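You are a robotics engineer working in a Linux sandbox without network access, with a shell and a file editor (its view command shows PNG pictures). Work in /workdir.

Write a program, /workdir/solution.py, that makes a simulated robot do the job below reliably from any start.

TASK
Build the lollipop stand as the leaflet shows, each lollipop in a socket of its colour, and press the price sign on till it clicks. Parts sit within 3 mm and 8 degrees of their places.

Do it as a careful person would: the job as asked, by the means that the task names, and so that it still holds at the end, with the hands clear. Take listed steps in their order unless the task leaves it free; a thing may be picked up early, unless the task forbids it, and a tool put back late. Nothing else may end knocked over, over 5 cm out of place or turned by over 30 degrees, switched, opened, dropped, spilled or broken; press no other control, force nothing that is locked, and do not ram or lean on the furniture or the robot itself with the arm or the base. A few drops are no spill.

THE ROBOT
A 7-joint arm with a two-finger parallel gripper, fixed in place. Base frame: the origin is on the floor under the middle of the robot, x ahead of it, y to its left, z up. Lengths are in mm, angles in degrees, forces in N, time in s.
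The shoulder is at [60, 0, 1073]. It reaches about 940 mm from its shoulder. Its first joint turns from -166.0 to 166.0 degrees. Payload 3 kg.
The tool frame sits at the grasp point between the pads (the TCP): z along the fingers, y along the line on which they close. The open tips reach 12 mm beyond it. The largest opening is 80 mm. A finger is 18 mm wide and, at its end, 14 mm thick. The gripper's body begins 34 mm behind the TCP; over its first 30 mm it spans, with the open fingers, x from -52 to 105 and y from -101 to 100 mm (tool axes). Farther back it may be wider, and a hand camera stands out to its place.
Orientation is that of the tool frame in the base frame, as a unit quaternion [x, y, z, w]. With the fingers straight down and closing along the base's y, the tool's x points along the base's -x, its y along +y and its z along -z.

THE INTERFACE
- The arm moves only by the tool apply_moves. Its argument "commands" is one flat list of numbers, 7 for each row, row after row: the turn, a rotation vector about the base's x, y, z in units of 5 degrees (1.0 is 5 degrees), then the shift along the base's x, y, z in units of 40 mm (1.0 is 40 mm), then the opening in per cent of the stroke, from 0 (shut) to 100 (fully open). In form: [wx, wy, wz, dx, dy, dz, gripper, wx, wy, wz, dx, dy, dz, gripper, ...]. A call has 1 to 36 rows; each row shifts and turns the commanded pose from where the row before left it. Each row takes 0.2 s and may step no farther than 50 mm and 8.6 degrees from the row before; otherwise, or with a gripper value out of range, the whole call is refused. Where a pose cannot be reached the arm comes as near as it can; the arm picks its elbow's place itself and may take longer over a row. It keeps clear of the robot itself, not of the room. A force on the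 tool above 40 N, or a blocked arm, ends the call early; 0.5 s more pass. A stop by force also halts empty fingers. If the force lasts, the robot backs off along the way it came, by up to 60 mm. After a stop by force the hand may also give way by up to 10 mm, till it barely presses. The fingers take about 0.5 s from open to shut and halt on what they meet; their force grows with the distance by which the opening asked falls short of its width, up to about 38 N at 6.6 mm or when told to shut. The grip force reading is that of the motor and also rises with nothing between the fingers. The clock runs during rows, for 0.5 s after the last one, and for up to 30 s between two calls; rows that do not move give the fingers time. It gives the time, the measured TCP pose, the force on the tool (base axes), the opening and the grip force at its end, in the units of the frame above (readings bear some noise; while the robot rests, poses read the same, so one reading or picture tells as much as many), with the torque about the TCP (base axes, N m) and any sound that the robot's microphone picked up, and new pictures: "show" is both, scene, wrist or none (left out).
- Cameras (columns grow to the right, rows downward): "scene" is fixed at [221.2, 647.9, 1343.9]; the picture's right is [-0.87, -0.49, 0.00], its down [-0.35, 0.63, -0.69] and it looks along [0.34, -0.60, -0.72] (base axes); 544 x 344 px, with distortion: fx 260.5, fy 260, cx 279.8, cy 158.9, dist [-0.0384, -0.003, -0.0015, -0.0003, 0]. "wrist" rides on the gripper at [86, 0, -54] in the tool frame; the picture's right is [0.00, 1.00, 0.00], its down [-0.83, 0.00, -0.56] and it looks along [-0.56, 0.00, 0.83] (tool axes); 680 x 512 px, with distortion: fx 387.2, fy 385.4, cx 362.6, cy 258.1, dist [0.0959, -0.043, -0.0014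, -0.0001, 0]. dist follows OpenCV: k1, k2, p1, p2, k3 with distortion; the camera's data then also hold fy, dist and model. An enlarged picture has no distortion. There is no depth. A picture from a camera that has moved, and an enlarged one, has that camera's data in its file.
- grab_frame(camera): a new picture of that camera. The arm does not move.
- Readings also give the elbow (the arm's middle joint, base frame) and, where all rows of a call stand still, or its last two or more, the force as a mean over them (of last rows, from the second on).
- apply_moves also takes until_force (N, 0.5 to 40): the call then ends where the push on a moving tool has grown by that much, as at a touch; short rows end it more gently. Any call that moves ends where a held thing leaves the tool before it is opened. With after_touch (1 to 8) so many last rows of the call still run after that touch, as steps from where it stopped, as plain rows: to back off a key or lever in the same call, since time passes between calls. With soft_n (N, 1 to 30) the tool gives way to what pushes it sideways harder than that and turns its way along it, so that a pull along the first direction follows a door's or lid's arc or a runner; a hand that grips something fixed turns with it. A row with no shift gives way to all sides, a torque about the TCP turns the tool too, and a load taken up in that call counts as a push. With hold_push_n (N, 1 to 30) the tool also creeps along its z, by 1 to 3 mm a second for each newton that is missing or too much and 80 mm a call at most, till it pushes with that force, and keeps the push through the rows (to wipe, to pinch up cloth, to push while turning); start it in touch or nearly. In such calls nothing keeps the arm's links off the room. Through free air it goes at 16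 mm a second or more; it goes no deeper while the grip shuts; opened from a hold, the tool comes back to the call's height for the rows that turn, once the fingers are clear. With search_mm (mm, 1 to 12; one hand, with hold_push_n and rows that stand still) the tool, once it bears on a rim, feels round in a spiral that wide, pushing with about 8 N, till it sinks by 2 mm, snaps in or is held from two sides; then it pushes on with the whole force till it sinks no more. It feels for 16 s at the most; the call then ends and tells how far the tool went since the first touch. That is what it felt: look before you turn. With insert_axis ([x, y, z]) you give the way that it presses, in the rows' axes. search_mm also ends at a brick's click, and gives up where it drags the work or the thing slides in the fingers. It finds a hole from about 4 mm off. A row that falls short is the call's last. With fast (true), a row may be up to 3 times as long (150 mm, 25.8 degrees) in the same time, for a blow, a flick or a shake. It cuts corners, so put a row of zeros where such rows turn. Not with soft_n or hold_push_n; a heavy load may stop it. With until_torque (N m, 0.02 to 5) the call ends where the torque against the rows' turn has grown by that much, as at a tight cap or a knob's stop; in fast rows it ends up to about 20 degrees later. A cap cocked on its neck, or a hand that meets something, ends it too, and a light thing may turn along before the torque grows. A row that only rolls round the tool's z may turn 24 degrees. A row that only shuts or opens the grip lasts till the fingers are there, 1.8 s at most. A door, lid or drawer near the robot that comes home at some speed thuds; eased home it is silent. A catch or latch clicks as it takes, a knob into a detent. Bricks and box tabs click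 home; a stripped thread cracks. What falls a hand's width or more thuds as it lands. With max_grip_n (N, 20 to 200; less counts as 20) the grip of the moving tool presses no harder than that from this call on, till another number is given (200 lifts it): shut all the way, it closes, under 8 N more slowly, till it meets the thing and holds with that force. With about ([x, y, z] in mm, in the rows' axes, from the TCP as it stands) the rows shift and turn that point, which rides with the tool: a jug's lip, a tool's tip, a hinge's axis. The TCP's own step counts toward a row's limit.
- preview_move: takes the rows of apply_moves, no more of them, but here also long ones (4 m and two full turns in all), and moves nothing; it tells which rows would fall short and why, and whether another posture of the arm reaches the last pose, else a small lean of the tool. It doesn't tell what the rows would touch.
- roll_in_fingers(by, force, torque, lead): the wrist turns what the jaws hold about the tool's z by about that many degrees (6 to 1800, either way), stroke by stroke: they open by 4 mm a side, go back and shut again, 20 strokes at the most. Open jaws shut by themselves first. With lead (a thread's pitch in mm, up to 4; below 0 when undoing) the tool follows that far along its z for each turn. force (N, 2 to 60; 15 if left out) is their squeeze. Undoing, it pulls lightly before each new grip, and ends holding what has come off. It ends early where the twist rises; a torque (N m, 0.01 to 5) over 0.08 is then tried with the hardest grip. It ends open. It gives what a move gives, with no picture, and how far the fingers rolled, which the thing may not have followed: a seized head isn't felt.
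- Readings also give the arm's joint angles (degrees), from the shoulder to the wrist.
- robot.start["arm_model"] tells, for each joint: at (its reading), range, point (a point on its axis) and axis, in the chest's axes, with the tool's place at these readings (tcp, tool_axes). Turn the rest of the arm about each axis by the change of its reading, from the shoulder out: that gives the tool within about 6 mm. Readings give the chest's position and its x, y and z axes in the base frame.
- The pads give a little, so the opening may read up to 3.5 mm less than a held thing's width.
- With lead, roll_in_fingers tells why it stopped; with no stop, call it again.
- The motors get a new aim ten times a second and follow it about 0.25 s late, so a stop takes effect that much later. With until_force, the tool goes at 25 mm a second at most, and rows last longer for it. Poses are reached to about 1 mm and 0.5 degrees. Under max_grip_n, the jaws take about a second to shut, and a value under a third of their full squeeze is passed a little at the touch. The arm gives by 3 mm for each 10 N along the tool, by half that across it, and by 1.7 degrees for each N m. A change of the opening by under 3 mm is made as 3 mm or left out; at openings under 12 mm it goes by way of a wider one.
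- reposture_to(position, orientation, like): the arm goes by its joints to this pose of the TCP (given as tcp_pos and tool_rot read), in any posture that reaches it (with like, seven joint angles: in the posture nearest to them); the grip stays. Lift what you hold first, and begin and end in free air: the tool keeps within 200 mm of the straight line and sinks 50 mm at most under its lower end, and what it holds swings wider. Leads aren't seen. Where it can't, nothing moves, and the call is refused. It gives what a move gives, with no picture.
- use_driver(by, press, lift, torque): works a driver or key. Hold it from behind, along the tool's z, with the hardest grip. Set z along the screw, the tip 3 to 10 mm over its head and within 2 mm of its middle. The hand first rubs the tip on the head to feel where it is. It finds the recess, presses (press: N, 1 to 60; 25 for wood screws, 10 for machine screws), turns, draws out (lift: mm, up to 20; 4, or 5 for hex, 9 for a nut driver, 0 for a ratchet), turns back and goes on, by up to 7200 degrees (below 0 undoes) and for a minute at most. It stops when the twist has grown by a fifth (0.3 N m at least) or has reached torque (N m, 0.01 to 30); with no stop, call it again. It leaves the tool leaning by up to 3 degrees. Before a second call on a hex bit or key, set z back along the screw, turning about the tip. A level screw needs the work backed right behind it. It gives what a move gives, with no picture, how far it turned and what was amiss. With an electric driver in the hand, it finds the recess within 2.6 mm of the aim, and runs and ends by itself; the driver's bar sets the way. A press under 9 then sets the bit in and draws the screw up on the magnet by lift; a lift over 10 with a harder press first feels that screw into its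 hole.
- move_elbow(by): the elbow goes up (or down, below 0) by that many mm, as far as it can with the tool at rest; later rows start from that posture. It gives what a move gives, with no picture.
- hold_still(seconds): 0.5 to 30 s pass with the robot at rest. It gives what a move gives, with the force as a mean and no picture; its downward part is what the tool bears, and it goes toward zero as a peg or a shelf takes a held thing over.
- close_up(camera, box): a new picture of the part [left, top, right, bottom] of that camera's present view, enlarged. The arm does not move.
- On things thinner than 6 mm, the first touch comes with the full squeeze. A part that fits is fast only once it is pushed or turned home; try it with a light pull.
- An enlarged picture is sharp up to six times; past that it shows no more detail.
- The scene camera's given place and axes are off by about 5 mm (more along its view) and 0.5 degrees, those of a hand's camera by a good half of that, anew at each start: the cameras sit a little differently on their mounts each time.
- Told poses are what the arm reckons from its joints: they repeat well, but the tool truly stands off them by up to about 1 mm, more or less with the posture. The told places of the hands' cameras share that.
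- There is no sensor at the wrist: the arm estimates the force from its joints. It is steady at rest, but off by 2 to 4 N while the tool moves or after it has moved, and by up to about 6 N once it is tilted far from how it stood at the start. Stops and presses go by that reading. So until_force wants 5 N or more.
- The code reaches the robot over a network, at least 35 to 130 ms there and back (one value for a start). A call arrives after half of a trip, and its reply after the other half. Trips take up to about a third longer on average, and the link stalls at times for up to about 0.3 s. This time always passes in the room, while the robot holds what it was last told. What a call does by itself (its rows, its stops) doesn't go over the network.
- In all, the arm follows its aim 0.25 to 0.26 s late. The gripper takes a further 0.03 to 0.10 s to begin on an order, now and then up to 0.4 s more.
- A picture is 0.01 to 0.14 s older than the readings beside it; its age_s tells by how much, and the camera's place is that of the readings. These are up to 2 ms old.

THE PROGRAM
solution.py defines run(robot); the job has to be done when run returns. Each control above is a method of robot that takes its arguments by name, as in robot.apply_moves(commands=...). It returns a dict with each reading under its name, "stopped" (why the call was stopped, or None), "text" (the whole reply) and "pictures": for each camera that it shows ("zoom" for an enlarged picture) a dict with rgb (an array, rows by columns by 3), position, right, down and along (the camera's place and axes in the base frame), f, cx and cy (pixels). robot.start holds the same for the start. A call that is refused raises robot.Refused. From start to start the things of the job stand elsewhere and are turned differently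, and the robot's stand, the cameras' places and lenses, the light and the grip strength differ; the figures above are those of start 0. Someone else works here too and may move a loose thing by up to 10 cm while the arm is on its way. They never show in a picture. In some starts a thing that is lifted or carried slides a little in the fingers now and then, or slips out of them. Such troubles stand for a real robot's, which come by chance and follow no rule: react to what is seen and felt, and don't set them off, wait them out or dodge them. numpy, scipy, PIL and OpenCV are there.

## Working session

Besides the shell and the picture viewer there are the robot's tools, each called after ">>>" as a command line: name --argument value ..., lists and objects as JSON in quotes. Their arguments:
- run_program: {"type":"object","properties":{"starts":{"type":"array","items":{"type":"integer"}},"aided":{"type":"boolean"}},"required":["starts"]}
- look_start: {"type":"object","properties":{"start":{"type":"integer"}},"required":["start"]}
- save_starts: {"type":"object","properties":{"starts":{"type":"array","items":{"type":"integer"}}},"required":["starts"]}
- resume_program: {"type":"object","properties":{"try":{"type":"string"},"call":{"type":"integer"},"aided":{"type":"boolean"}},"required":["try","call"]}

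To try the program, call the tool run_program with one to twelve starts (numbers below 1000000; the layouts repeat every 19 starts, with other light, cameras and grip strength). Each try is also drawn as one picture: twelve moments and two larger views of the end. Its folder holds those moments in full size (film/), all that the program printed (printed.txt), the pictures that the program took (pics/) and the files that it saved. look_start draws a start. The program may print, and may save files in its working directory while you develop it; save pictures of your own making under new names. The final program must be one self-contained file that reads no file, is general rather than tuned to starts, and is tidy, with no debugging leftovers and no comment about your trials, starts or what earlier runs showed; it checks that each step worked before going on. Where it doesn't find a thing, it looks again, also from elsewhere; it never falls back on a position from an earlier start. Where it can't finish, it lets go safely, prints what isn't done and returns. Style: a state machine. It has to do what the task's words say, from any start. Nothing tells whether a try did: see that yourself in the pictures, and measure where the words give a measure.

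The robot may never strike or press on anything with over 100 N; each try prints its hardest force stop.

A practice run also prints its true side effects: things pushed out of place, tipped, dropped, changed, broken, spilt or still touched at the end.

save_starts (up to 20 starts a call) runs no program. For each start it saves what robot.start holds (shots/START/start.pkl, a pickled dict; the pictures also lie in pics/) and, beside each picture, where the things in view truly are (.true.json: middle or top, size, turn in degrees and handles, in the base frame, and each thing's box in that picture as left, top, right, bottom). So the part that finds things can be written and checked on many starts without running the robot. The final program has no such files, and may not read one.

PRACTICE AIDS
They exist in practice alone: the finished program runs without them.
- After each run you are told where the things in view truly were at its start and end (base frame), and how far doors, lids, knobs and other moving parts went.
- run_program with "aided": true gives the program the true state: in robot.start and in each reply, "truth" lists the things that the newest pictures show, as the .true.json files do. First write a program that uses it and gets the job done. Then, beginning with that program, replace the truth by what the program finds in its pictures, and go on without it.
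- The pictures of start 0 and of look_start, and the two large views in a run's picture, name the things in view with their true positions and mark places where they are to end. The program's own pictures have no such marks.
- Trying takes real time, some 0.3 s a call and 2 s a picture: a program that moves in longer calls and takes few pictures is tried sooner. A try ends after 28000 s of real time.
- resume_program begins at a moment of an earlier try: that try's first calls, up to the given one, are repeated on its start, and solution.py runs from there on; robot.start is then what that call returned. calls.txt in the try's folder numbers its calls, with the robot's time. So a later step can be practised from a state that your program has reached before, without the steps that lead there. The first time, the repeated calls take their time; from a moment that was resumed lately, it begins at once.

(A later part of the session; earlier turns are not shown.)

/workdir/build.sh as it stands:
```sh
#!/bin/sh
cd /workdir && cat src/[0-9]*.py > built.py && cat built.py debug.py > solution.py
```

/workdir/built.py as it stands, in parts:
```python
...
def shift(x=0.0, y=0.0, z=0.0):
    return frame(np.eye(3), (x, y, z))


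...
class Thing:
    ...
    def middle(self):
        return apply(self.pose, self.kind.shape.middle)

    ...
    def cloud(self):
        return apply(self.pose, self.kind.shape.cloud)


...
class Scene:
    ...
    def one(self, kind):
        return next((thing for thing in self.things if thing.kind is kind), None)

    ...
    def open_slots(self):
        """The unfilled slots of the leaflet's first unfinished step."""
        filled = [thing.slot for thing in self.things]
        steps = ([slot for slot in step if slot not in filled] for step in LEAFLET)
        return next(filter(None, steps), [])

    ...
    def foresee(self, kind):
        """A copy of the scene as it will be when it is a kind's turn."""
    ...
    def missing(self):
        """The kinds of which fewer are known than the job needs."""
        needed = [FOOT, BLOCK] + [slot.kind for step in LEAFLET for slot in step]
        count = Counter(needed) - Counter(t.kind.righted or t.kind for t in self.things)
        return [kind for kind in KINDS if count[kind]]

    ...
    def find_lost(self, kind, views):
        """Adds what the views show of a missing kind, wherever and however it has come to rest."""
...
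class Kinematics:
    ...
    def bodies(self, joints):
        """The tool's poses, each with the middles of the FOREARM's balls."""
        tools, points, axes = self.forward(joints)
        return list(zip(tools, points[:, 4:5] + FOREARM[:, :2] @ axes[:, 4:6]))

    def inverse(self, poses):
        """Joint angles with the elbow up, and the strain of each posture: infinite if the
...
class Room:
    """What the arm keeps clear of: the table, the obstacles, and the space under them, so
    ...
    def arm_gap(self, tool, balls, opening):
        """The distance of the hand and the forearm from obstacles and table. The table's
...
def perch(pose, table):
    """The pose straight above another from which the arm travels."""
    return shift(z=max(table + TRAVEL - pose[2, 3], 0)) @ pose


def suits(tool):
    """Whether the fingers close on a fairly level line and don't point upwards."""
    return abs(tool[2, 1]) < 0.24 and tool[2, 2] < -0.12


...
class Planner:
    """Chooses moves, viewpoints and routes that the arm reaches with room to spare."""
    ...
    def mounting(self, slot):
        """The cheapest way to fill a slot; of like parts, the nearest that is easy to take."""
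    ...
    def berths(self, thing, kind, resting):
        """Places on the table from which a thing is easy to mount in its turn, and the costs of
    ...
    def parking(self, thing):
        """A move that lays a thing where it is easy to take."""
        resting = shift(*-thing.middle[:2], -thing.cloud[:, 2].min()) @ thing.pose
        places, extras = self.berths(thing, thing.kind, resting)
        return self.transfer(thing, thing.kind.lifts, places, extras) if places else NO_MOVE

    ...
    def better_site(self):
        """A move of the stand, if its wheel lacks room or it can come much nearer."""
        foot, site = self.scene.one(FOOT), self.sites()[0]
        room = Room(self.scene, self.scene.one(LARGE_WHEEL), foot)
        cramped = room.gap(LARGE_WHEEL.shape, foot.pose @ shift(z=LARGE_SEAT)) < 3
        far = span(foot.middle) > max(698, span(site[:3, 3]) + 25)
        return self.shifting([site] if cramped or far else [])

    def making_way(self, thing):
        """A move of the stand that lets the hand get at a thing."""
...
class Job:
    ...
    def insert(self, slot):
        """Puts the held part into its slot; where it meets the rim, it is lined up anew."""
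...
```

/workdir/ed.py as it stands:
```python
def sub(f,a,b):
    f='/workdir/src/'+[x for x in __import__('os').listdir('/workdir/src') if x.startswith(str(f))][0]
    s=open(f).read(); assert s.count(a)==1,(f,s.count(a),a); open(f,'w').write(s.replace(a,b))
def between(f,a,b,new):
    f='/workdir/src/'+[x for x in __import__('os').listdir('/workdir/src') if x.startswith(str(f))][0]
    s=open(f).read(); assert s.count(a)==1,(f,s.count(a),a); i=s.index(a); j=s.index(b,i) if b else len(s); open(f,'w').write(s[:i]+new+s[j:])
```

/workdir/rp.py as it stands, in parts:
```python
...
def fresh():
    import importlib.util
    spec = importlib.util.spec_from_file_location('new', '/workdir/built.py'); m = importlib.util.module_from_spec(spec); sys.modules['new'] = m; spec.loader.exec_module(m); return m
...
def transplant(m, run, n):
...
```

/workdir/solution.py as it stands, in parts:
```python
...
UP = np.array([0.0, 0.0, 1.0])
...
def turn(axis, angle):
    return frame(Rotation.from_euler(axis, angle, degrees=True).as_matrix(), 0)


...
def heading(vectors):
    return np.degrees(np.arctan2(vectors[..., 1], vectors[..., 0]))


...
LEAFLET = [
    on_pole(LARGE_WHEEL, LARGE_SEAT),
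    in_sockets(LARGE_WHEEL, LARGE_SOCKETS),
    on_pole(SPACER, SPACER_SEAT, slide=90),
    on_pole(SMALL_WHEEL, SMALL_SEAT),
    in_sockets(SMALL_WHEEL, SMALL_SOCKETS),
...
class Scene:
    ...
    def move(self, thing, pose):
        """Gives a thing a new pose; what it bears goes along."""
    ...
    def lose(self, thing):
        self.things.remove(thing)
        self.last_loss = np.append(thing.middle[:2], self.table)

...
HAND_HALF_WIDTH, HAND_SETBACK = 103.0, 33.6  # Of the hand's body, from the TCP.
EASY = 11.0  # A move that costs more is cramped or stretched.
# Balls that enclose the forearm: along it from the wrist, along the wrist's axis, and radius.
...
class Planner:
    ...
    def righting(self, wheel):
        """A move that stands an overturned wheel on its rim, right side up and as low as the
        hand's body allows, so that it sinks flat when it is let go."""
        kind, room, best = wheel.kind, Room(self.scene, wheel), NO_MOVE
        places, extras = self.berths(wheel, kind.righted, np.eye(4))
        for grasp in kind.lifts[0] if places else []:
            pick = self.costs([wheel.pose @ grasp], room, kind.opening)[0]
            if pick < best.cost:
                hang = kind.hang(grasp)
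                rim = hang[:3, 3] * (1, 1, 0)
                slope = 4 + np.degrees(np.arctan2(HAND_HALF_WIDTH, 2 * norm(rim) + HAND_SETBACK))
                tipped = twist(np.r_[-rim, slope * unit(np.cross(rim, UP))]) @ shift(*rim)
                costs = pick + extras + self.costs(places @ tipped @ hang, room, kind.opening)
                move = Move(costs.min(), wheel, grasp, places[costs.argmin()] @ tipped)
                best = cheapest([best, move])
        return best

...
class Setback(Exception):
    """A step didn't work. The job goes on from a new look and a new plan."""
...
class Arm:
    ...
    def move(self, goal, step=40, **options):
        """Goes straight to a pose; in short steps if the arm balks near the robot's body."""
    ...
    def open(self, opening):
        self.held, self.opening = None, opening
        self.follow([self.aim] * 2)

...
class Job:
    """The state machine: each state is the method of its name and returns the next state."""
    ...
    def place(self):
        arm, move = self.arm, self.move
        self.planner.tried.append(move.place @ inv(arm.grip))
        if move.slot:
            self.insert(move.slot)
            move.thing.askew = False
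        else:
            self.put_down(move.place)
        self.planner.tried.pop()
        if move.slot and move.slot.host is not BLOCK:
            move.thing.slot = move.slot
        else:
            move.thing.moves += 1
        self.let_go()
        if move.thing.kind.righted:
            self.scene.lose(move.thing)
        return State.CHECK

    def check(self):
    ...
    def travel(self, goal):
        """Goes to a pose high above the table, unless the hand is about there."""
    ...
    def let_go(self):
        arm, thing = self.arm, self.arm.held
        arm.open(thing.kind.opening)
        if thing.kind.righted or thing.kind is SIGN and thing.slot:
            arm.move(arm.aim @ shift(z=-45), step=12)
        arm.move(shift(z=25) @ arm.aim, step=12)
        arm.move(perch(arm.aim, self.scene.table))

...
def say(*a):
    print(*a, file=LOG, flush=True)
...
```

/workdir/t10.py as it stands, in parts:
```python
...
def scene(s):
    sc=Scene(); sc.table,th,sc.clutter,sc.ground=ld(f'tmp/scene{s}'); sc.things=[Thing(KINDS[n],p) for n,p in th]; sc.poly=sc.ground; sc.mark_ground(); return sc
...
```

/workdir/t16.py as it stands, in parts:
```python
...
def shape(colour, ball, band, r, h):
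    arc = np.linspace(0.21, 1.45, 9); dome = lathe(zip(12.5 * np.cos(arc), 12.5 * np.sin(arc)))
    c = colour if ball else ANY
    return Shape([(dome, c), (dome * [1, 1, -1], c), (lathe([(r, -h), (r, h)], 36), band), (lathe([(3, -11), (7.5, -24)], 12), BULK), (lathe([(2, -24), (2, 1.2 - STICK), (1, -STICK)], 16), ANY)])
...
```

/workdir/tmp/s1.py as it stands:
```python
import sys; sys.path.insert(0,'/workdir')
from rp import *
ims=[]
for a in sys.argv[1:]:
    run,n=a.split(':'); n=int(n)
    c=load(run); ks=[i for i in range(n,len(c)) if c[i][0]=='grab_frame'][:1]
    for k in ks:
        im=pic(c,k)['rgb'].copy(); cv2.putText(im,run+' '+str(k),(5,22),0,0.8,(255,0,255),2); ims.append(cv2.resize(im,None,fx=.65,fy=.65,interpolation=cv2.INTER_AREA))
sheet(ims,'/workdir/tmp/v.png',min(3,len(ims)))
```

```bash
cd /workdir && cat > tmp/t4.py <<'EOF'
import sys,time; sys.path.insert(0,'/workdir')
from rp import *
m=fresh(); np.set_printoptions(precision=1,suppress=True,linewidth=200)
for run,n in [('024_start44',98),('024_start54',77),('024_start47',426),('024_start51',306),('023_start46',52)]:
    J,view,ks=transplant(m,run,n); s=J.scene; P=J.planner
    for pair in (ks[:2],ks[2:5]):
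        for kind in s.missing(): s.find_lost(kind,[view(k) for k in pair])
    t=s.things[-1]; print(run,t.kind.name,'table %.1f'%s.table,s.one(m.FOOT).pose[:3,3],'site',P.better_site().cost,'way',P.making_way(t).cost)
    if not t.kind.righted:
        f=s.foresee(t.kind); print(' mount',m.Planner(P.kinematics,f).mounting(f.open_slots()[0]).cost,'park',P.parking(t).cost, 'berths',len(P.berths(t,t.kind,m.shift(*-t.middle[:2], -t.cloud[:, 2].min()) @ t.pose)[0]))
    room=m.Room(s,t)
    for tier in t.kind.lifts:
        T=np.array([t.pose@g for g in tier if m.suits(t.pose@g) or t.kind.righted])
        if len(T):
            q,st=P.kinematics.inverse(T); q2,st2=P.kinematics.inverse(np.array([m.perch(x,s.table) for x in T])); ok=np.isfinite(st)
            print('  n',len(T),'reach',st[ok],'above',st2[ok],'gap',np.array([room.arm_gap(*b,t.kind.opening) for b in P.kinematics.bodies(q)])[ok])
EOF
python tmp/t4.py
```

```text
024_start44 price sign table 740.5 [357.6 641.5 739.7] site 0.06987936468241784 way inf
 mount 4.2217454093821924 park 8.510957164450687 berths 40
  n 4 reach [1.3] above [1.2] gap [-38.2]
  n 4 reach [1.2] above [1.] gap [-9.1]
  n 8 reach [0.1 0.5 1.2 1.2 0.7] above [0.1 0.3 0.7 1.1 2.4] gap [23.3 18.  18.4 18.4 13.9]
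024_start54 price sign table 736.9 [464.8 491.9 737.6] site 0.1582063475830126 way inf
 mount inf park 11.22697750119645 berths 40
  n 8 reach [1.6 1.8 0.3 1.9] above [1.  1.4 0.2 1.7] gap [ -24.9  -16.8    9.9 -123.1]
024_start47 price sign table 740.1 [617.7 129.5 740. ] site inf way inf
 mount inf park inf berths 40
  n 2 reach [] above [] gap []
  n 4 reach [] above [] gap []
  n 4 reach [2.4 2.9] above [1.7 2.2] gap [-15.9 -15.9]
  n 6 reach [2.9 3.2 4.8 4.7] above [0.3 0.8 1.2 1.5] gap [-46.9 -46.9 -43.1 -12.4]
024_start51 small wheel table 740.6 [588.6 506.3 739.6] site 0.4112403116258627 way inf
 mount inf park inf berths 40
  n 4 reach [] above [] gap []
  n 8 reach [] above [] gap []
  n 36 reach [] above [] gap []
023_start46 overturned large wheel table 741.1 [651.6 341.4 741.1] site 0.17146709477703265 way 0.16758880817503288
  n 16 reach [0.6 1.1 1.3 1.2 0.6] above [0.5 0.8 0.4 1.2 0.4] gap [ -6.5  -6.5 -26.8  -6.7  -6.6]
```

```bash
cd /workdir && sed -i "s/^SALT, MOST.*/SALT, MOST_DROPS, STOP_AFTER = 0, 0, 'large wheel'/" fault.py && ./build.sh && cat fault.py >> solution.py; sed -n 33,39p runs/023_start52/calls.txt | cut -c1-100
```

```text
33 56.7 s apply_moves
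34 59.8 s apply_moves
35 61.2 s apply_moves
36 62.4 s apply_moves
37 63.3 s apply_moves
38 66.5 s reposture_to
39 66.7 s grab_frame
```

>>> resume_program --try "023_start52" --call 37

```text
start 52: the program ran to its end; ended at 137 s after 35 calls; force stops 0; side effects: lolly wheel big is still touched; picture: runs/025_start52/film.png
truly, at the start (base frame, mm): lollipop stand foot middle [328.0, 450.0, 843.0], turned -132.0 degrees; large socket wheel middle [567.0, 365.0, 757.0], turned -9.0 degrees; square spacer middle [311.0, 304.0, 762.0], turned 9.0 degrees; small socket wheel middle [513.0, 181.0, 757.0], turned -39.0 degrees; strawberry lollipop middle [171.0, 654.0, 790.0], turned 154.0 degrees; apple lollipop middle [166.0, 526.0, 790.0], turned 154.0 degrees; strawberry lollipop middle [149.0, 728.0, 790.0], turned 155.0 degrees; apple lollipop middle [146.0, 601.0, 790.0], turned 155.0 degrees; strawberry lollipop middle [74.0, 571.0, 790.0], turned 155.0 degrees; apple lollipop middle [241.0, 683.0, 790.0], turned 154.0 degrees; strawberry lollipop middle [193.0, 581.0, 790.0], turned 154.0 degrees; apple lollipop middle [124.0, 678.0, 790.0], turned 154.0 degrees; mango lollipop middle [119.0, 549.0, 790.0], turned 154.0 degrees; mango lollipop middle [196.0, 706.0, 790.0], turned 155.0 degrees; mango lollipop middle [99.0, 624.0, 790.0], turned 154.0 degrees; mango lollipop middle [218.0, 631.0, 790.0], turned 154.0 degrees
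truly, at the end (base frame, mm): lollipop stand foot middle [328.0, 450.0, 843.0], turned -132.0 degrees; large socket wheel middle [489.0, 340.0, 758.0], turned -124.0 degrees; square spacer middle [311.0, 304.0, 762.0], turned 9.0 degrees; small socket wheel middle [513.0, 181.0, 757.0], turned -39.0 degrees; strawberry lollipop middle [171.0, 654.0, 790.0], turned 154.0 degrees; apple lollipop middle [166.0, 526.0, 790.0], turned 154.0 degrees; strawberry lollipop middle [149.0, 728.0, 790.0], turned 155.0 degrees; apple lollipop middle [146.0, 601.0, 790.0], turned 155.0 degrees; strawberry lollipop middle [74.0, 571.0, 790.0], turned 155.0 degrees; apple lollipop middle [241.0, 683.0, 790.0], turned 154.0 degrees; strawberry lollipop middle [193.0, 581.0, 790.0], turned 154.0 degrees; apple lollipop middle [124.0, 678.0, 790.0], turned 154.0 degrees; mango lollipop middle [119.0, 549.0, 790.0], turned 154.0 degrees; mango lollipop middle [196.0, 706.0, 790.0], turned 155.0 degrees; mango lollipop middle [99.0, 624.0, 790.0], turned 154.0 degrees; mango lollipop middle [218.0, 631.0, 790.0], turned 154.0 degrees
^^^^^^^^^^^^^^^^^^^^^^^^^^^^^^^^^^^^^^^^^^^^^^^^^^^^
  File "solution.py", line 1486, in follow
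    return self.note(self.robot.apply_moves(commands=np.ravel(rows).tolist(), **options), poses[-1])
                     ~~~~~~~~~~~~~~~~~~~~~~^^^^^^^^^^^^^^^^^^^^^^^^^^^^^^^^^^^^^^^^^^^^^
  File "solution.py", line 2072, in call
    d['lift'] = int(d['rng'].choice([1, 2, 3], p=[0.35, 0.5, 0.15])) if d['rng'].random() < ODDS[nm] and d['drops'] < MOST_DROPS else -1
                                                                                            ~~~~^^^^
KeyError: 'overturned large wheel'

setbacks 0 real 105 cpu 28
```

```bash
cd /workdir && sed -i "s/ODDS\[nm\]/ODDS.get(nm, 0)/" fault.py && ./build.sh && cat fault.py >> solution.py; grep -A14 "== PICK" runs/025_start52/log.txt | cut -c1-150
```

```text
== PICK cpu 28 ('overturned large wheel', 'cost 5.5', 'table')
 #29 repos 0 t=124.1 556.1 325.0 1070.1 F -2.1 -0.8 -0.5 w 80.0 q 26 23 1 86 18 95 -54  
 #30 grab_frame
    refresh foot s0.94 n138 at 328.1 450.2 737.7 d -1.4 -0.0 -0.6 -0.2 -0.1 -0.2
 #31 apply 6 t=126.2 557.7 326.2 855.7 F -1.8 -0.7 0.6 w 56.0 q 26 37 3 96 17 72 -60  
 #32 grab_frame
    refit overturned large wheel s0.82 n476 at 490.6 339.3 775.3 d 0.0 0.0 0.0 -0.0 -0.0 -0.6
 #33 apply 1 t=127.4 557.7 326.0 856.1 F -1.2 -1.0 0.6 w 56.0 q 26 37 3 96 18 72 -60  
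 #34 apply 16 t=131.3 557.4 326.0 777.1 F -1.0 1.8 -1.5 w 56.0 q 27 46 2 94 19 66 -63  
 #35 apply 2 t=137.1 558.4 326.0 780.6 F -1.5 2.5 7.0 w 25.2 q 26 46 2 93 19 67 -62  
!! KeyError 'overturned large wheel'
Traceback (most recent call last):
  File "solution.py", line 2051, in run
    try: job.run()
         ~~~~~~~^^
```

>>> resume_program --try "023_start52" --call 37

```text
start 52: the program ran to its end; ended at 158 s after 47 calls; force stops 0; side effects: none; picture: runs/026_start52/film.png
truly, at the start (base frame, mm): lollipop stand foot middle [328.0, 450.0, 843.0], turned -132.0 degrees; large socket wheel middle [567.0, 365.0, 757.0], turned -9.0 degrees; square spacer middle [311.0, 304.0, 762.0], turned 9.0 degrees; small socket wheel middle [513.0, 181.0, 757.0], turned -39.0 degrees; strawberry lollipop middle [171.0, 654.0, 790.0], turned 154.0 degrees; apple lollipop middle [166.0, 526.0, 790.0], turned 154.0 degrees; strawberry lollipop middle [149.0, 728.0, 790.0], turned 155.0 degrees; apple lollipop middle [146.0, 601.0, 790.0], turned 155.0 degrees; strawberry lollipop middle [74.0, 571.0, 790.0], turned 155.0 degrees; apple lollipop middle [241.0, 683.0, 790.0], turned 154.0 degrees; strawberry lollipop middle [193.0, 581.0, 790.0], turned 154.0 degrees; apple lollipop middle [124.0, 678.0, 790.0], turned 154.0 degrees; mango lollipop middle [119.0, 549.0, 790.0], turned 154.0 degrees; mango lollipop middle [196.0, 706.0, 790.0], turned 155.0 degrees; mango lollipop middle [99.0, 624.0, 790.0], turned 154.0 degrees; mango lollipop middle [218.0, 631.0, 790.0], turned 154.0 degrees
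truly, at the end (base frame, mm): lollipop stand foot middle [328.0, 450.0, 843.0], turned -132.0 degrees; large socket wheel middle [412.0, 294.0, 757.0], turned 151.0 degrees; square spacer middle [311.0, 304.0, 762.0], turned 9.0 degrees; small socket wheel middle [513.0, 181.0, 757.0], turned -39.0 degrees; strawberry lollipop middle [171.0, 654.0, 790.0], turned 154.0 degrees; apple lollipop middle [166.0, 526.0, 790.0], turned 154.0 degrees; strawberry lollipop middle [149.0, 728.0, 790.0], turned 155.0 degrees; apple lollipop middle [146.0, 601.0, 790.0], turned 155.0 degrees; strawberry lollipop middle [74.0, 571.0, 790.0], turned 155.0 degrees; apple lollipop middle [241.0, 683.0, 790.0], turned 154.0 degrees; strawberry lollipop middle [193.0, 581.0, 790.0], turned 154.0 degrees; apple lollipop middle [124.0, 678.0, 790.0], turned 154.0 degrees; mango lollipop middle [119.0, 549.0, 790.0], turned 154.0 degrees; mango lollipop middle [196.0, 706.0, 790.0], turned 155.0 degrees; mango lollipop middle [99.0, 624.0, 790.0], turned 154.0 degrees; mango lollipop middle [218.0, 631.0, 790.0], turned 154.0 degrees
Setback in PLACE: the hand fell short of its aim (None)
Can't go on: no room or reach for the large wheel
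Not done: mount a large wheel, mount a red lollipop, mount a green lollipop, mount a red lollipop, mount a green lollipop, mount a red lollipop, mount a green lollipop, mount a red lollipop, mount a green lollipop, mount a spacer, mount a small wheel, mount a yellow lollipop, mount a yellow lollipop, mount a yellow lollipop, mount a yellow lollipop, mount a price sign, press the sign on
setbacks 1 real 137 cpu 26
```

```bash
cd /workdir; grep -m1 -A50 "== PICK" runs/026_start52/log.txt | tail -n 41 | cut -c1-150
```

```text
== PICK cpu 24 ('overturned large wheel', 'cost 5.6', 'table')
 #29 repos 0 t=121.2 556.0 325.9 1069.7 F -1.7 0.6 0.2 w 80.0 q 27 23 0 86 17 95 -55  
 #30 grab_frame
    refresh foot s0.94 n135 at 328.2 450.1 737.6 d -1.5 -0.1 -0.7 -0.2 -0.1 -0.2
 #31 apply 6 t=123.2 558.1 326.0 855.8 F -0.6 -0.4 0.4 w 56.0 q 26 37 2 96 18 72 -61  
 #32 grab_frame
    refresh green lollipop s0.87 n22 at 244.2 678.0 820.4 d 0.4 -2.7 -0.9 0.0 -0.0 0.0
    refit overturned large wheel s0.82 n476 at 490.6 339.2 775.3 d 0.0 0.0 -0.0 -0.0 0.0 -0.1
 #33 apply 1 t=124.5 557.7 325.8 855.7 F -0.4 -1.0 -0.2 w 56.0 q 26 37 2 96 18 72 -60  
 #34 apply 16 t=128.3 556.8 325.6 776.9 F -1.0 -0.6 -1.0 w 56.0 q 26 45 3 95 18 65 -62  
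 #35 apply 2 t=134.2 557.7 326.4 781.1 F 0.2 0.6 8.2 w 25.2 q 26 46 3 93 18 67 -62  
 #36 apply 4 t=135.6 556.4 326.6 808.3 F -3.6 -0.4 3.2 w 15.2 q 25 42 3 95 18 68 -61  
 #37 apply 7 t=137.7 557.2 325.6 1070.9 F -0.2 -1.2 -0.2 w 4.4 q 25 23 3 85 17 95 -53  
== CARRY cpu 24 
 #38 repos 0 t=142.4 465.3 333.9 1069.7 F 1.0 0.1 -4.0 w 4.4 q 39 39 -0 65 2 134 92  
 #39 grab_frame
    refit_grip overturned large wheel s0.81 n560 at 407.8 289.9 1021.3 d -1.2 0.0 4.8 -0.7 0.5 0.1
    refit_grip overturned large wheel s0.81 n559 at 407.8 289.8 1021.2 d -1.2 0.1 4.8 -0.7 0.5 0.0
== PLACE cpu 24 
 #40 apply 6 t=144.6 468.1 337.7 860.9 F 2.5 0.5 -2.7 w 4.4 q 40 53 -1 73 2 114 91  
 #41 apply 23 t=149.8 467.7 337.5 827.4 F 0.5 -0.8 1.5 w 4.4 q 40 56 -1 71 2 112 91  
 #42 apply 2 t=151.3 467.5 337.7 826.4 F 0.3 -1.2 -0.4 w 56.0 q 40 56 -1 72 2 111 91  
 #43 apply 4 t=152.8 498.5 361.3 850.0 F 1.4 0.6 -0.8 w 56.0 q 39 65 -1 52 2 122 91  
 #44 apply 3 t=154.1 498.4 361.3 875.0 F 1.9 1.2 -1.0 w 56.0 q 39 62 -1 53 2 124 91  
 #45 apply 5 t=156.1 496.7 359.4 1060.4 F 1.4 0.2 -2.3 w 56.0 q 39 66 -2 19 3 154 92  
!! Setback the hand fell short of its aim (None)
== RECOVER cpu 24 
 #46 apply 2 t=157.3 496.6 359.3 1060.5 F 1.6 0.3 -1.8 w 68.0 q 39 66 -2 19 3 154 92  
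 #47 apply 1 t=158.3 495.3 358.8 1069.6 F 1.4 -0.5 0.0 w 68.0 q 38 59 2 30 0 150 93  
== CHOOSE cpu 24 
!! Impasse no room or reach for the large wheel
== GIVE_UP cpu 26 
```

```bash
cd /workdir && cat > tmp/e4.py <<'EOF'
import sys; sys.path.insert(0,'/workdir')
from ed import *
sub(60,'''        self.let_go()
        if move.thing.kind.righted:
            self.scene.lose(move.thing)
''','''        if move.thing.kind.righted:
            self.scene.lose(move.thing)
        self.let_go()
''')
sub(60,'shift(z=-45)','shift(z=-BACK_OFF)')
sub(50,'''EASY = 11.0''','''BACK_OFF = 45.0  # The hand's way back along its fingers, where it can't rise at once.
EASY = 11.0''')
sub(50,'''                costs = pick + extras + self.costs(places @ tipped @ hang, room, kind.opening)
''','''                ends = [places @ tipped @ hang @ shift(z=z) for z in (0, -BACK_OFF)]
                costs = pick + extras + sum(self.costs(end, room, kind.opening) for end in ends)
''')
EOF
python tmp/e4.py && cat > tmp/flip.py <<'EOF'


# dev only: turns wheels upside down with the program's own skill, to practise righting them
FLIPS = {'large wheel': 1, 'small wheel': 2}
_carry = Job.carry
def carry(self):
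    arm = self.arm; nm = arm.held.kind.name
    if FLIPS.get(nm, 0) > 0:
        FLIPS[nm] -= 1; th = arm.held; room = Room(self.scene, th); best = []
        for place in self.planner.berths(th, th.kind, np.eye(4))[0][::8]:
            for yaw in range(0, 360, 30):
                for ax, ang in (('y', 115), ('y', -115), ('x', 115), ('x', -115)):
                    g = inv(arm.grip); P = shift(*place[:3, 3] + (th.kind.shape.radius + 12) * UP) @ turn('z', yaw) @ turn(ax, ang) @ turn('z', -heading(g[:, 3])) @ g
                    best.append(P)
        c = self.planner.costs(best, room, 60); say('flip', c.min())
        if np.isfinite(c.min()):
            P = best[c.argmin()]; self.travel(perch(P, self.scene.table)); arm.move(P); arm.open(60); arm.move(arm.aim @ shift(z=-30)); self.scene.lose(th); print('flipped', nm)
            raise Setback('flipped')
    return _carry(self)
Job.carry = carry
LEAFLET[1][:] = LEAFLET[1][:1]
EOF
sed -i "s/^SALT, MOST.*/SALT, MOST_DROPS, STOP_AFTER = 0, 0, 'small wheel'/" fault.py && ./build.sh && cat fault.py tmp/flip.py >> solution.py
```

```text
(no output)
```

>>> run_program --starts '[47,49,52,53]'

```text
start 47: the program ran to its end; ended at 440 s after 234 calls; force stops 0; side effects: none; picture: runs/027_start47/film.png
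truly, at the start (base frame, mm): lollipop stand foot middle [619.0, 128.0, 843.0], turned 145.0 degrees; large socket wheel middle [889.0, -15.0, 757.0], turned -134.0 degrees; square spacer middle [744.0, 32.0, 762.0], turned -117.0 degrees; small socket wheel middle [799.0, -173.0, 757.0], turned 170.0 degrees; strawberry lollipop middle [538.0, 317.0, 790.0], turned 131.0 degrees; apple lollipop middle [483.0, 201.0, 790.0], turned 131.0 degrees; strawberry lollipop middle [547.0, 394.0, 790.0], turned 131.0 degrees; apple lollipop middle [494.0, 278.0, 790.0], turned 131.0 degrees; strawberry lollipop middle [416.0, 279.0, 790.0], turned 131.0 degrees; apple lollipop middle [614.0, 316.0, 790.0], turned 131.0 degrees; strawberry lollipop middle [529.0, 241.0, 790.0], turned 131.0 degrees; apple lollipop middle [504.0, 358.0, 790.0], turned 131.0 degrees; mango lollipop middle [449.0, 241.0, 790.0], turned 131.0 degrees; mango lollipop middle [581.0, 355.0, 790.0], turned 131.0 degrees; mango lollipop middle [460.0, 318.0, 790.0], turned 131.0 degrees; mango lollipop middle [572.0, 278.0, 790.0], turned 131.0 degrees
truly, at the end (base frame, mm): lollipop stand foot middle [619.0, 128.0, 843.0], turned 145.0 degrees; large socket wheel middle [619.0, 128.0, 779.0], turned -126.0 degrees; square spacer middle [618.0, 129.0, 819.0], turned -35.0 degrees; small socket wheel middle [835.0, 16.0, 785.0], turned -30.0 degrees; strawberry lollipop middle [538.0, 317.0, 790.0], turned 131.0 degrees; apple lollipop middle [483.0, 201.0, 790.0], turned 131.0 degrees; strawberry lollipop middle [547.0, 394.0, 790.0], turned 131.0 degrees; apple lollipop middle [494.0, 278.0, 790.0], turned 131.0 degrees; strawberry lollipop middle [662.0, 185.0, 811.0], turned 140.0 degrees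; apple lollipop middle [614.0, 316.0, 790.0], turned 131.0 degrees; strawberry lollipop middle [529.0, 241.0, 790.0], turned 131.0 degrees; apple lollipop middle [504.0, 358.0, 790.0], turned 131.0 degrees; mango lollipop middle [449.0, 241.0, 790.0], turned 131.0 degrees; mango lollipop middle [581.0, 355.0, 790.0], turned 131.0 degrees; mango lollipop middle [460.0, 318.0, 790.0], turned 131.0 degrees; mango lollipop middle [572.0, 278.0, 790.0], turned 131.0 degrees
flipped large wheel
Setback in CARRY: flipped
Setback in PLACE: the spacer slipped out of the fingers
flipped small wheel
Setback in CARRY: flipped
flipped small wheel
Setback in CARRY: flipped
Can't go on: not found: small wheel
Not done: mount a small wheel, mount a yellow lollipop, mount a yellow lollipop, mount a yellow lollipop, mount a yellow lollipop, mount a price sign, press the sign on
setbacks 4 real 586 cpu 96

start 49: the program ran to its end; ended at 409 s after 195 calls; force stops 0; side effects: none; picture: runs/027_start49/film.png
truly, at the start (base frame, mm): lollipop stand foot middle [379.0, 516.0, 843.0], turned -141.0 degrees; large socket wheel middle [637.0, 570.0, 757.0], turned 34.0 degrees; square spacer middle [499.0, 396.0, 762.0], turned 137.0 degrees; small socket wheel middle [639.0, 341.0, 757.0], turned -48.0 degrees; strawberry lollipop middle [176.0, 639.0, 790.0], turned 170.0 degrees; apple lollipop middle [206.0, 514.0, 790.0], turned 170.0 degrees; strawberry lollipop middle [135.0, 704.0, 790.0], turned 170.0 degrees; apple lollipop middle [166.0, 581.0, 790.0], turned 170.0 degrees; strawberry lollipop middle [105.0, 533.0, 790.0], turned 170.0 degrees; apple lollipop middle [236.0, 686.0, 790.0], turned 170.0 degrees; strawberry lollipop middle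 [217.0, 574.0, 790.0], turned 170.0 degrees; apple lollipop middle [124.0, 649.0, 790.0], turned 170.0 degrees; mango lollipop middle [154.0, 523.0, 790.0], turned 170.0 degrees; mango lollipop middle [186.0, 695.0, 790.0], turned 170.0 degrees; mango lollipop middle [115.0, 590.0, 790.0], turned 170.0 degrees; mango lollipop middle [228.0, 629.0, 790.0], turned 170.0 degrees
truly, at the end (base frame, mm): lollipop stand foot middle [379.0, 516.0, 843.0], turned -141.0 degrees; large socket wheel middle [378.0, 516.0, 779.0], turned 39.0 degrees; square spacer middle [378.0, 516.0, 819.0], turned -141.0 degrees; small socket wheel middle [519.0, 354.0, 785.0], turned -60.0 degrees; strawberry lollipop middle [176.0, 639.0, 790.0], turned 170.0 degrees; apple lollipop middle [206.0, 514.0, 790.0], turned 170.0 degrees; strawberry lollipop middle [135.0, 704.0, 790.0], turned 170.0 degrees; apple lollipop middle [166.0, 581.0, 790.0], turned 170.0 degrees; strawberry lollipop middle [334.0, 573.0, 811.0], turned 119.0 degrees; apple lollipop middle [236.0, 686.0, 790.0], turned 170.0 degrees; strawberry lollipop middle [217.0, 574.0, 790.0], turned 170.0 degrees; apple lollipop middle [124.0, 649.0, 790.0], turned 170.0 degrees; mango lollipop middle [154.0, 523.0, 790.0], turned 170.0 degrees; mango lollipop middle [186.0, 695.0, 790.0], turned 170.0 degrees; mango lollipop middle [115.0, 590.0, 790.0], turned 170.0 degrees; mango lollipop middle [228.0, 629.0, 790.0], turned 170.0 degrees
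flipped large wheel
Setback in CARRY: flipped
flipped small wheel
Setback in CARRY: flipped
Can't go on: not found: small wheel
Not done: mount a small wheel, mount a yellow lollipop, mount a yellow lollipop, mount a yellow lollipop, mount a yellow lollipop, mount a price sign, press the sign on
setbacks 2 real 563 cpu 130

start 52: the program ran to its end; ended at 505 s after 241 calls; force stops 0; side effects: none; picture: runs/027_start52/film.png
truly, at the start (base frame, mm): lollipop stand foot middle [328.0, 450.0, 843.0], turned -132.0 degrees; large socket wheel middle [567.0, 365.0, 757.0], turned -9.0 degrees; square spacer middle [311.0, 304.0, 762.0], turned 9.0 degrees; small socket wheel middle [513.0, 181.0, 757.0], turned -39.0 degrees; strawberry lollipop middle [171.0, 654.0, 790.0], turned 154.0 degrees; apple lollipop middle [166.0, 526.0, 790.0], turned 154.0 degrees; strawberry lollipop middle [149.0, 728.0, 790.0], turned 155.0 degrees; apple lollipop middle [146.0, 601.0, 790.0], turned 155.0 degrees; strawberry lollipop middle [74.0, 571.0, 790.0], turned 155.0 degrees; apple lollipop middle [241.0, 683.0, 790.0], turned 154.0 degrees; strawberry lollipop middle [193.0, 581.0, 790.0], turned 154.0 degrees; apple lollipop middle [124.0, 678.0, 790.0], turned 154.0 degrees; mango lollipop middle [119.0, 549.0, 790.0], turned 154.0 degrees; mango lollipop middle [196.0, 706.0, 790.0], turned 155.0 degrees; mango lollipop middle [99.0, 624.0, 790.0], turned 154.0 degrees; mango lollipop middle [218.0, 631.0, 790.0], turned 154.0 degrees
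truly, at the end (base frame, mm): lollipop stand foot middle [328.0, 450.0, 843.0], turned -132.0 degrees; large socket wheel middle [327.0, 450.0, 779.0], turned 140.0 degrees; square spacer middle [328.0, 450.0, 819.0], turned -41.0 degrees; small socket wheel middle [486.0, 248.0, 785.0], turned -121.0 degrees; strawberry lollipop middle [171.0, 654.0, 790.0], turned 154.0 degrees; apple lollipop middle [166.0, 526.0, 790.0], turned 154.0 degrees; strawberry lollipop middle [149.0, 728.0, 790.0], turned 155.0 degrees; apple lollipop middle [146.0, 601.0, 790.0], turned 155.0 degrees; strawberry lollipop middle [383.0, 404.0, 811.0], turned 129.0 degrees; apple lollipop middle [241.0, 683.0, 790.0], turned 154.0 degrees; strawberry lollipop middle [193.0, 581.0, 790.0], turned 154.0 degrees; apple lollipop middle [124.0, 678.0, 790.0], turned 154.0 degrees; mango lollipop middle [119.0, 549.0, 790.0], turned 154.0 degrees; mango lollipop middle [196.0, 706.0, 790.0], turned 155.0 degrees; mango lollipop middle [99.0, 624.0, 790.0], turned 154.0 degrees; mango lollipop middle [218.0, 631.0, 790.0], turned 154.0 degrees
flipped large wheel
Setback in CARRY: flipped
flipped small wheel
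Setback in CARRY: flipped
Setback in PICK: the overturned small wheel slipped out of the fingers
flipped small wheel
Setback in CARRY: flipped
Can't go on: not found: small wheel
Not done: mount a small wheel, mount a yellow lollipop, mount a yellow lollipop, mount a yellow lollipop, mount a yellow lollipop, mount a price sign, press the sign on
setbacks 4 real 675 cpu 121

start 53: the program ran to its end; ended at 478 s after 280 calls; force stops 0; side effects: none; picture: runs/027_start53/film.png
truly, at the start (base frame, mm): lollipop stand foot middle [510.0, 582.0, 843.0], turned -22.0 degrees; large socket wheel middle [652.0, 390.0, 757.0], turned 147.0 degrees; square spacer middle [558.0, 265.0, 762.0], turned -88.0 degrees; small socket wheel middle [690.0, 182.0, 757.0], turned 60.0 degrees; strawberry lollipop middle [318.0, 654.0, 790.0], turned 136.0 degrees; apple lollipop middle [273.0, 534.0, 790.0], turned 136.0 degrees; strawberry lollipop middle [320.0, 731.0, 790.0], turned 136.0 degrees; apple lollipop middle [277.0, 612.0, 790.0], turned 136.0 degrees; strawberry lollipop middle [200.0, 606.0, 790.0], turned 136.0 degrees; apple lollipop middle [394.0, 660.0, 790.0], turned 136.0 degrees; strawberry lollipop middle [315.0, 578.0, 790.0], turned 136.0 degrees; apple lollipop middle [281.0, 692.0, 790.0], turned 136.0 degrees; mango lollipop middle [235.0, 570.0, 790.0], turned 136.0 degrees; mango lollipop middle [358.0, 695.0, 790.0], turned 136.0 degrees; mango lollipop middle [240.0, 648.0, 790.0], turned 136.0 degrees; mango lollipop middle [355.0, 618.0, 790.0], turned 136.0 degrees
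truly, at the end (base frame, mm): lollipop stand foot middle [468.0, 565.0, 843.0], turned -21.0 degrees; large socket wheel middle [468.0, 565.0, 779.0], turned 160.0 degrees; square spacer middle [468.0, 565.0, 819.0], turned -112.0 degrees; small socket wheel middle [468.0, 565.0, 859.0], turned -111.0 degrees; strawberry lollipop middle [318.0, 654.0, 790.0], turned 136.0 degrees; apple lollipop middle [273.0, 534.0, 790.0], turned 136.0 degrees; strawberry lollipop middle [320.0, 731.0, 790.0], turned 136.0 degrees; apple lollipop middle [277.0, 612.0, 790.0], turned 136.0 degrees; strawberry lollipop middle [536.0, 538.0, 811.0], turned 160.0 degrees; apple lollipop middle [394.0, 660.0, 790.0], turned 136.0 degrees; strawberry lollipop middle [315.0, 578.0, 790.0], turned 136.0 degrees; apple lollipop middle [281.0, 692.0, 790.0], turned 136.0 degrees; mango lollipop middle [235.0, 570.0, 790.0], turned 136.0 degrees; mango lollipop middle [358.0, 695.0, 790.0], turned 136.0 degrees; mango lollipop middle [240.0, 648.0, 790.0], turned 136.0 degrees; mango lollipop middle [355.0, 618.0, 790.0], turned 136.0 degrees
flipped large wheel
Setback in CARRY: flipped
Setback in CARRY: the small wheel slipped out of the fingers
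flipped small wheel
Setback in CARRY: flipped
enough
```

```bash
cd /workdir && python lg.py 027_start47 027_start49 027_start52 027_start53 | grep -v SEARCH$ | cut -c1-160; for s in 47 49 52; do n=$(grep -B3 "Setback flipped" runs/027_start$s/log.txt | grep -o "^ #[0-9]*" | tail -1 | tr -d ' #'); echo -n "027_start$s:$n "; done > tmp/args; python tmp/s1.py $(cat tmp/args)
```

```text
##### /workdir/runs/027_start47
#43 ('overturned large wheel', 'cost 9.2', 'table')
#54 CARRY     refit_grip overturned large wheel s0.86 n468 at 858.5 10.1 1025.1 d 7.5 -0.1 -0.5 0.3 15.5 -0.1
#54 CARRY     refit_grip overturned large wheel s0.87 n465 at 858.5 10.1 1025.1 d 7.5 -0.1 -0.5 0.3 9.5 -0.1
#54 CARRY     refit_grip overturned large wheel s0.86 n468 at 858.5 10.1 1025.1 d 7.5 -0.1 -0.5 0.3 3.5 -0.1
#54 CARRY     refit_grip overturned large wheel s0.86 n468 at 858.5 10.1 1025.1 d 7.5 -0.1 -0.5 0.3 -2.5 -0.2
#54 CARRY     refit_grip overturned large wheel s0.87 n465 at 858.5 10.1 1025.1 d 7.5 -0.1 -0.5 0.2 -8.5 -0.2
#54 CARRY     refit_grip overturned large wheel s0.65 n568 at 860.9 15.9 1021.6 d 2.3 -0.1 5.9 0.3 -14.5 -0.1
#86 ('price sign', 'cost 2.1', 'table')
PLACE ('spacer', 'cost 3.9', 'slot')  #140 apply 9 t=232.8 618.7 128.5 962.8 F -1.7 -3.5 -0.3 w 0.0 q 14 18 2 110 -11 65 -34 stopped in row 3: the held thing le
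#140 PLACE ('spacer', 'cost 3.9', 'slot') !! Setback the spacer slipped out of the fingers
#166 ('overturned small wheel', 'cost 10.5', 'table')
#234 SEARCH ('small wheel', 'cost 6.1', 'slot') !! Impasse not found: small wheel
#234 GIVE_UP
##### /workdir/runs/027_start49
#45 ('overturned large wheel', 'cost 10.2', 'table')
#155 ('small wheel', 'cost 9.7', 'table')
#157 PICK     refresh small wheel s0.15 n116 at 83.6 605.4 740.5 d -1.9 -1.5 -0.0 -0.0 -0.0 -3.9
#195 SEARCH ('small wheel', 'cost 9.7', 'table') !! Impasse not found: small wheel
#195 GIVE_UP
##### /workdir/runs/027_start52
#43 ('overturned large wheel', 'cost 6.8', 'table')
#88 PLACE ('large wheel', 'cost 3.4', 'slot') stops 4
#154 ('overturned small wheel', 'cost 7.1', 'table')
PICK ('overturned small wheel', 'cost 7.1', 'table')  #163 apply 7 t=288.5 541.3 253.3 941.9 F 1.8 0.0 -0.3 w 0.0 q 34 19 1 112 -24 71 52 stopped in row 4: the 
#163 PICK ('overturned small wheel', 'cost 7.1', 'table') !! Setback the overturned small wheel slipped out of the fingers
#169 ('overturned small wheel', 'cost 7.0', 'table')
#241 SEARCH ('small wheel', 'cost 5.8', 'slot') !! Impasse not found: small wheel
#241 GIVE_UP
##### /workdir/runs/027_start53
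#24 ('foot', 'cost 0.3', 'table')
#58 ('foot', 'cost 0.1', 'table')
#73 ('overturned large wheel', 'cost 7.6', 'table')
#117 ('price sign', 'cost 2.5', 'table')
PICK ('small wheel', 'cost 6.8', 'slot')  #187 apply 7 t=311.9 654.6 220.6 868.4 F -2.9 0.1 -0.5 w 0.0 q 2 58 1 77 64 103 40 stopped in row 6: the held thing le
#193 ('overturned small wheel', 'cost 8.2', 'table')
#235 ('overturned small wheel', 'cost 7.9', 'table')Traceback (most recent call last):
  File "/workdir/tmp/s1.py", line 5, in <module>
    run,n=a.split(':'); n=int(n)
                          ~~~^^^
ValueError: invalid literal for int() with base 10: ''
```

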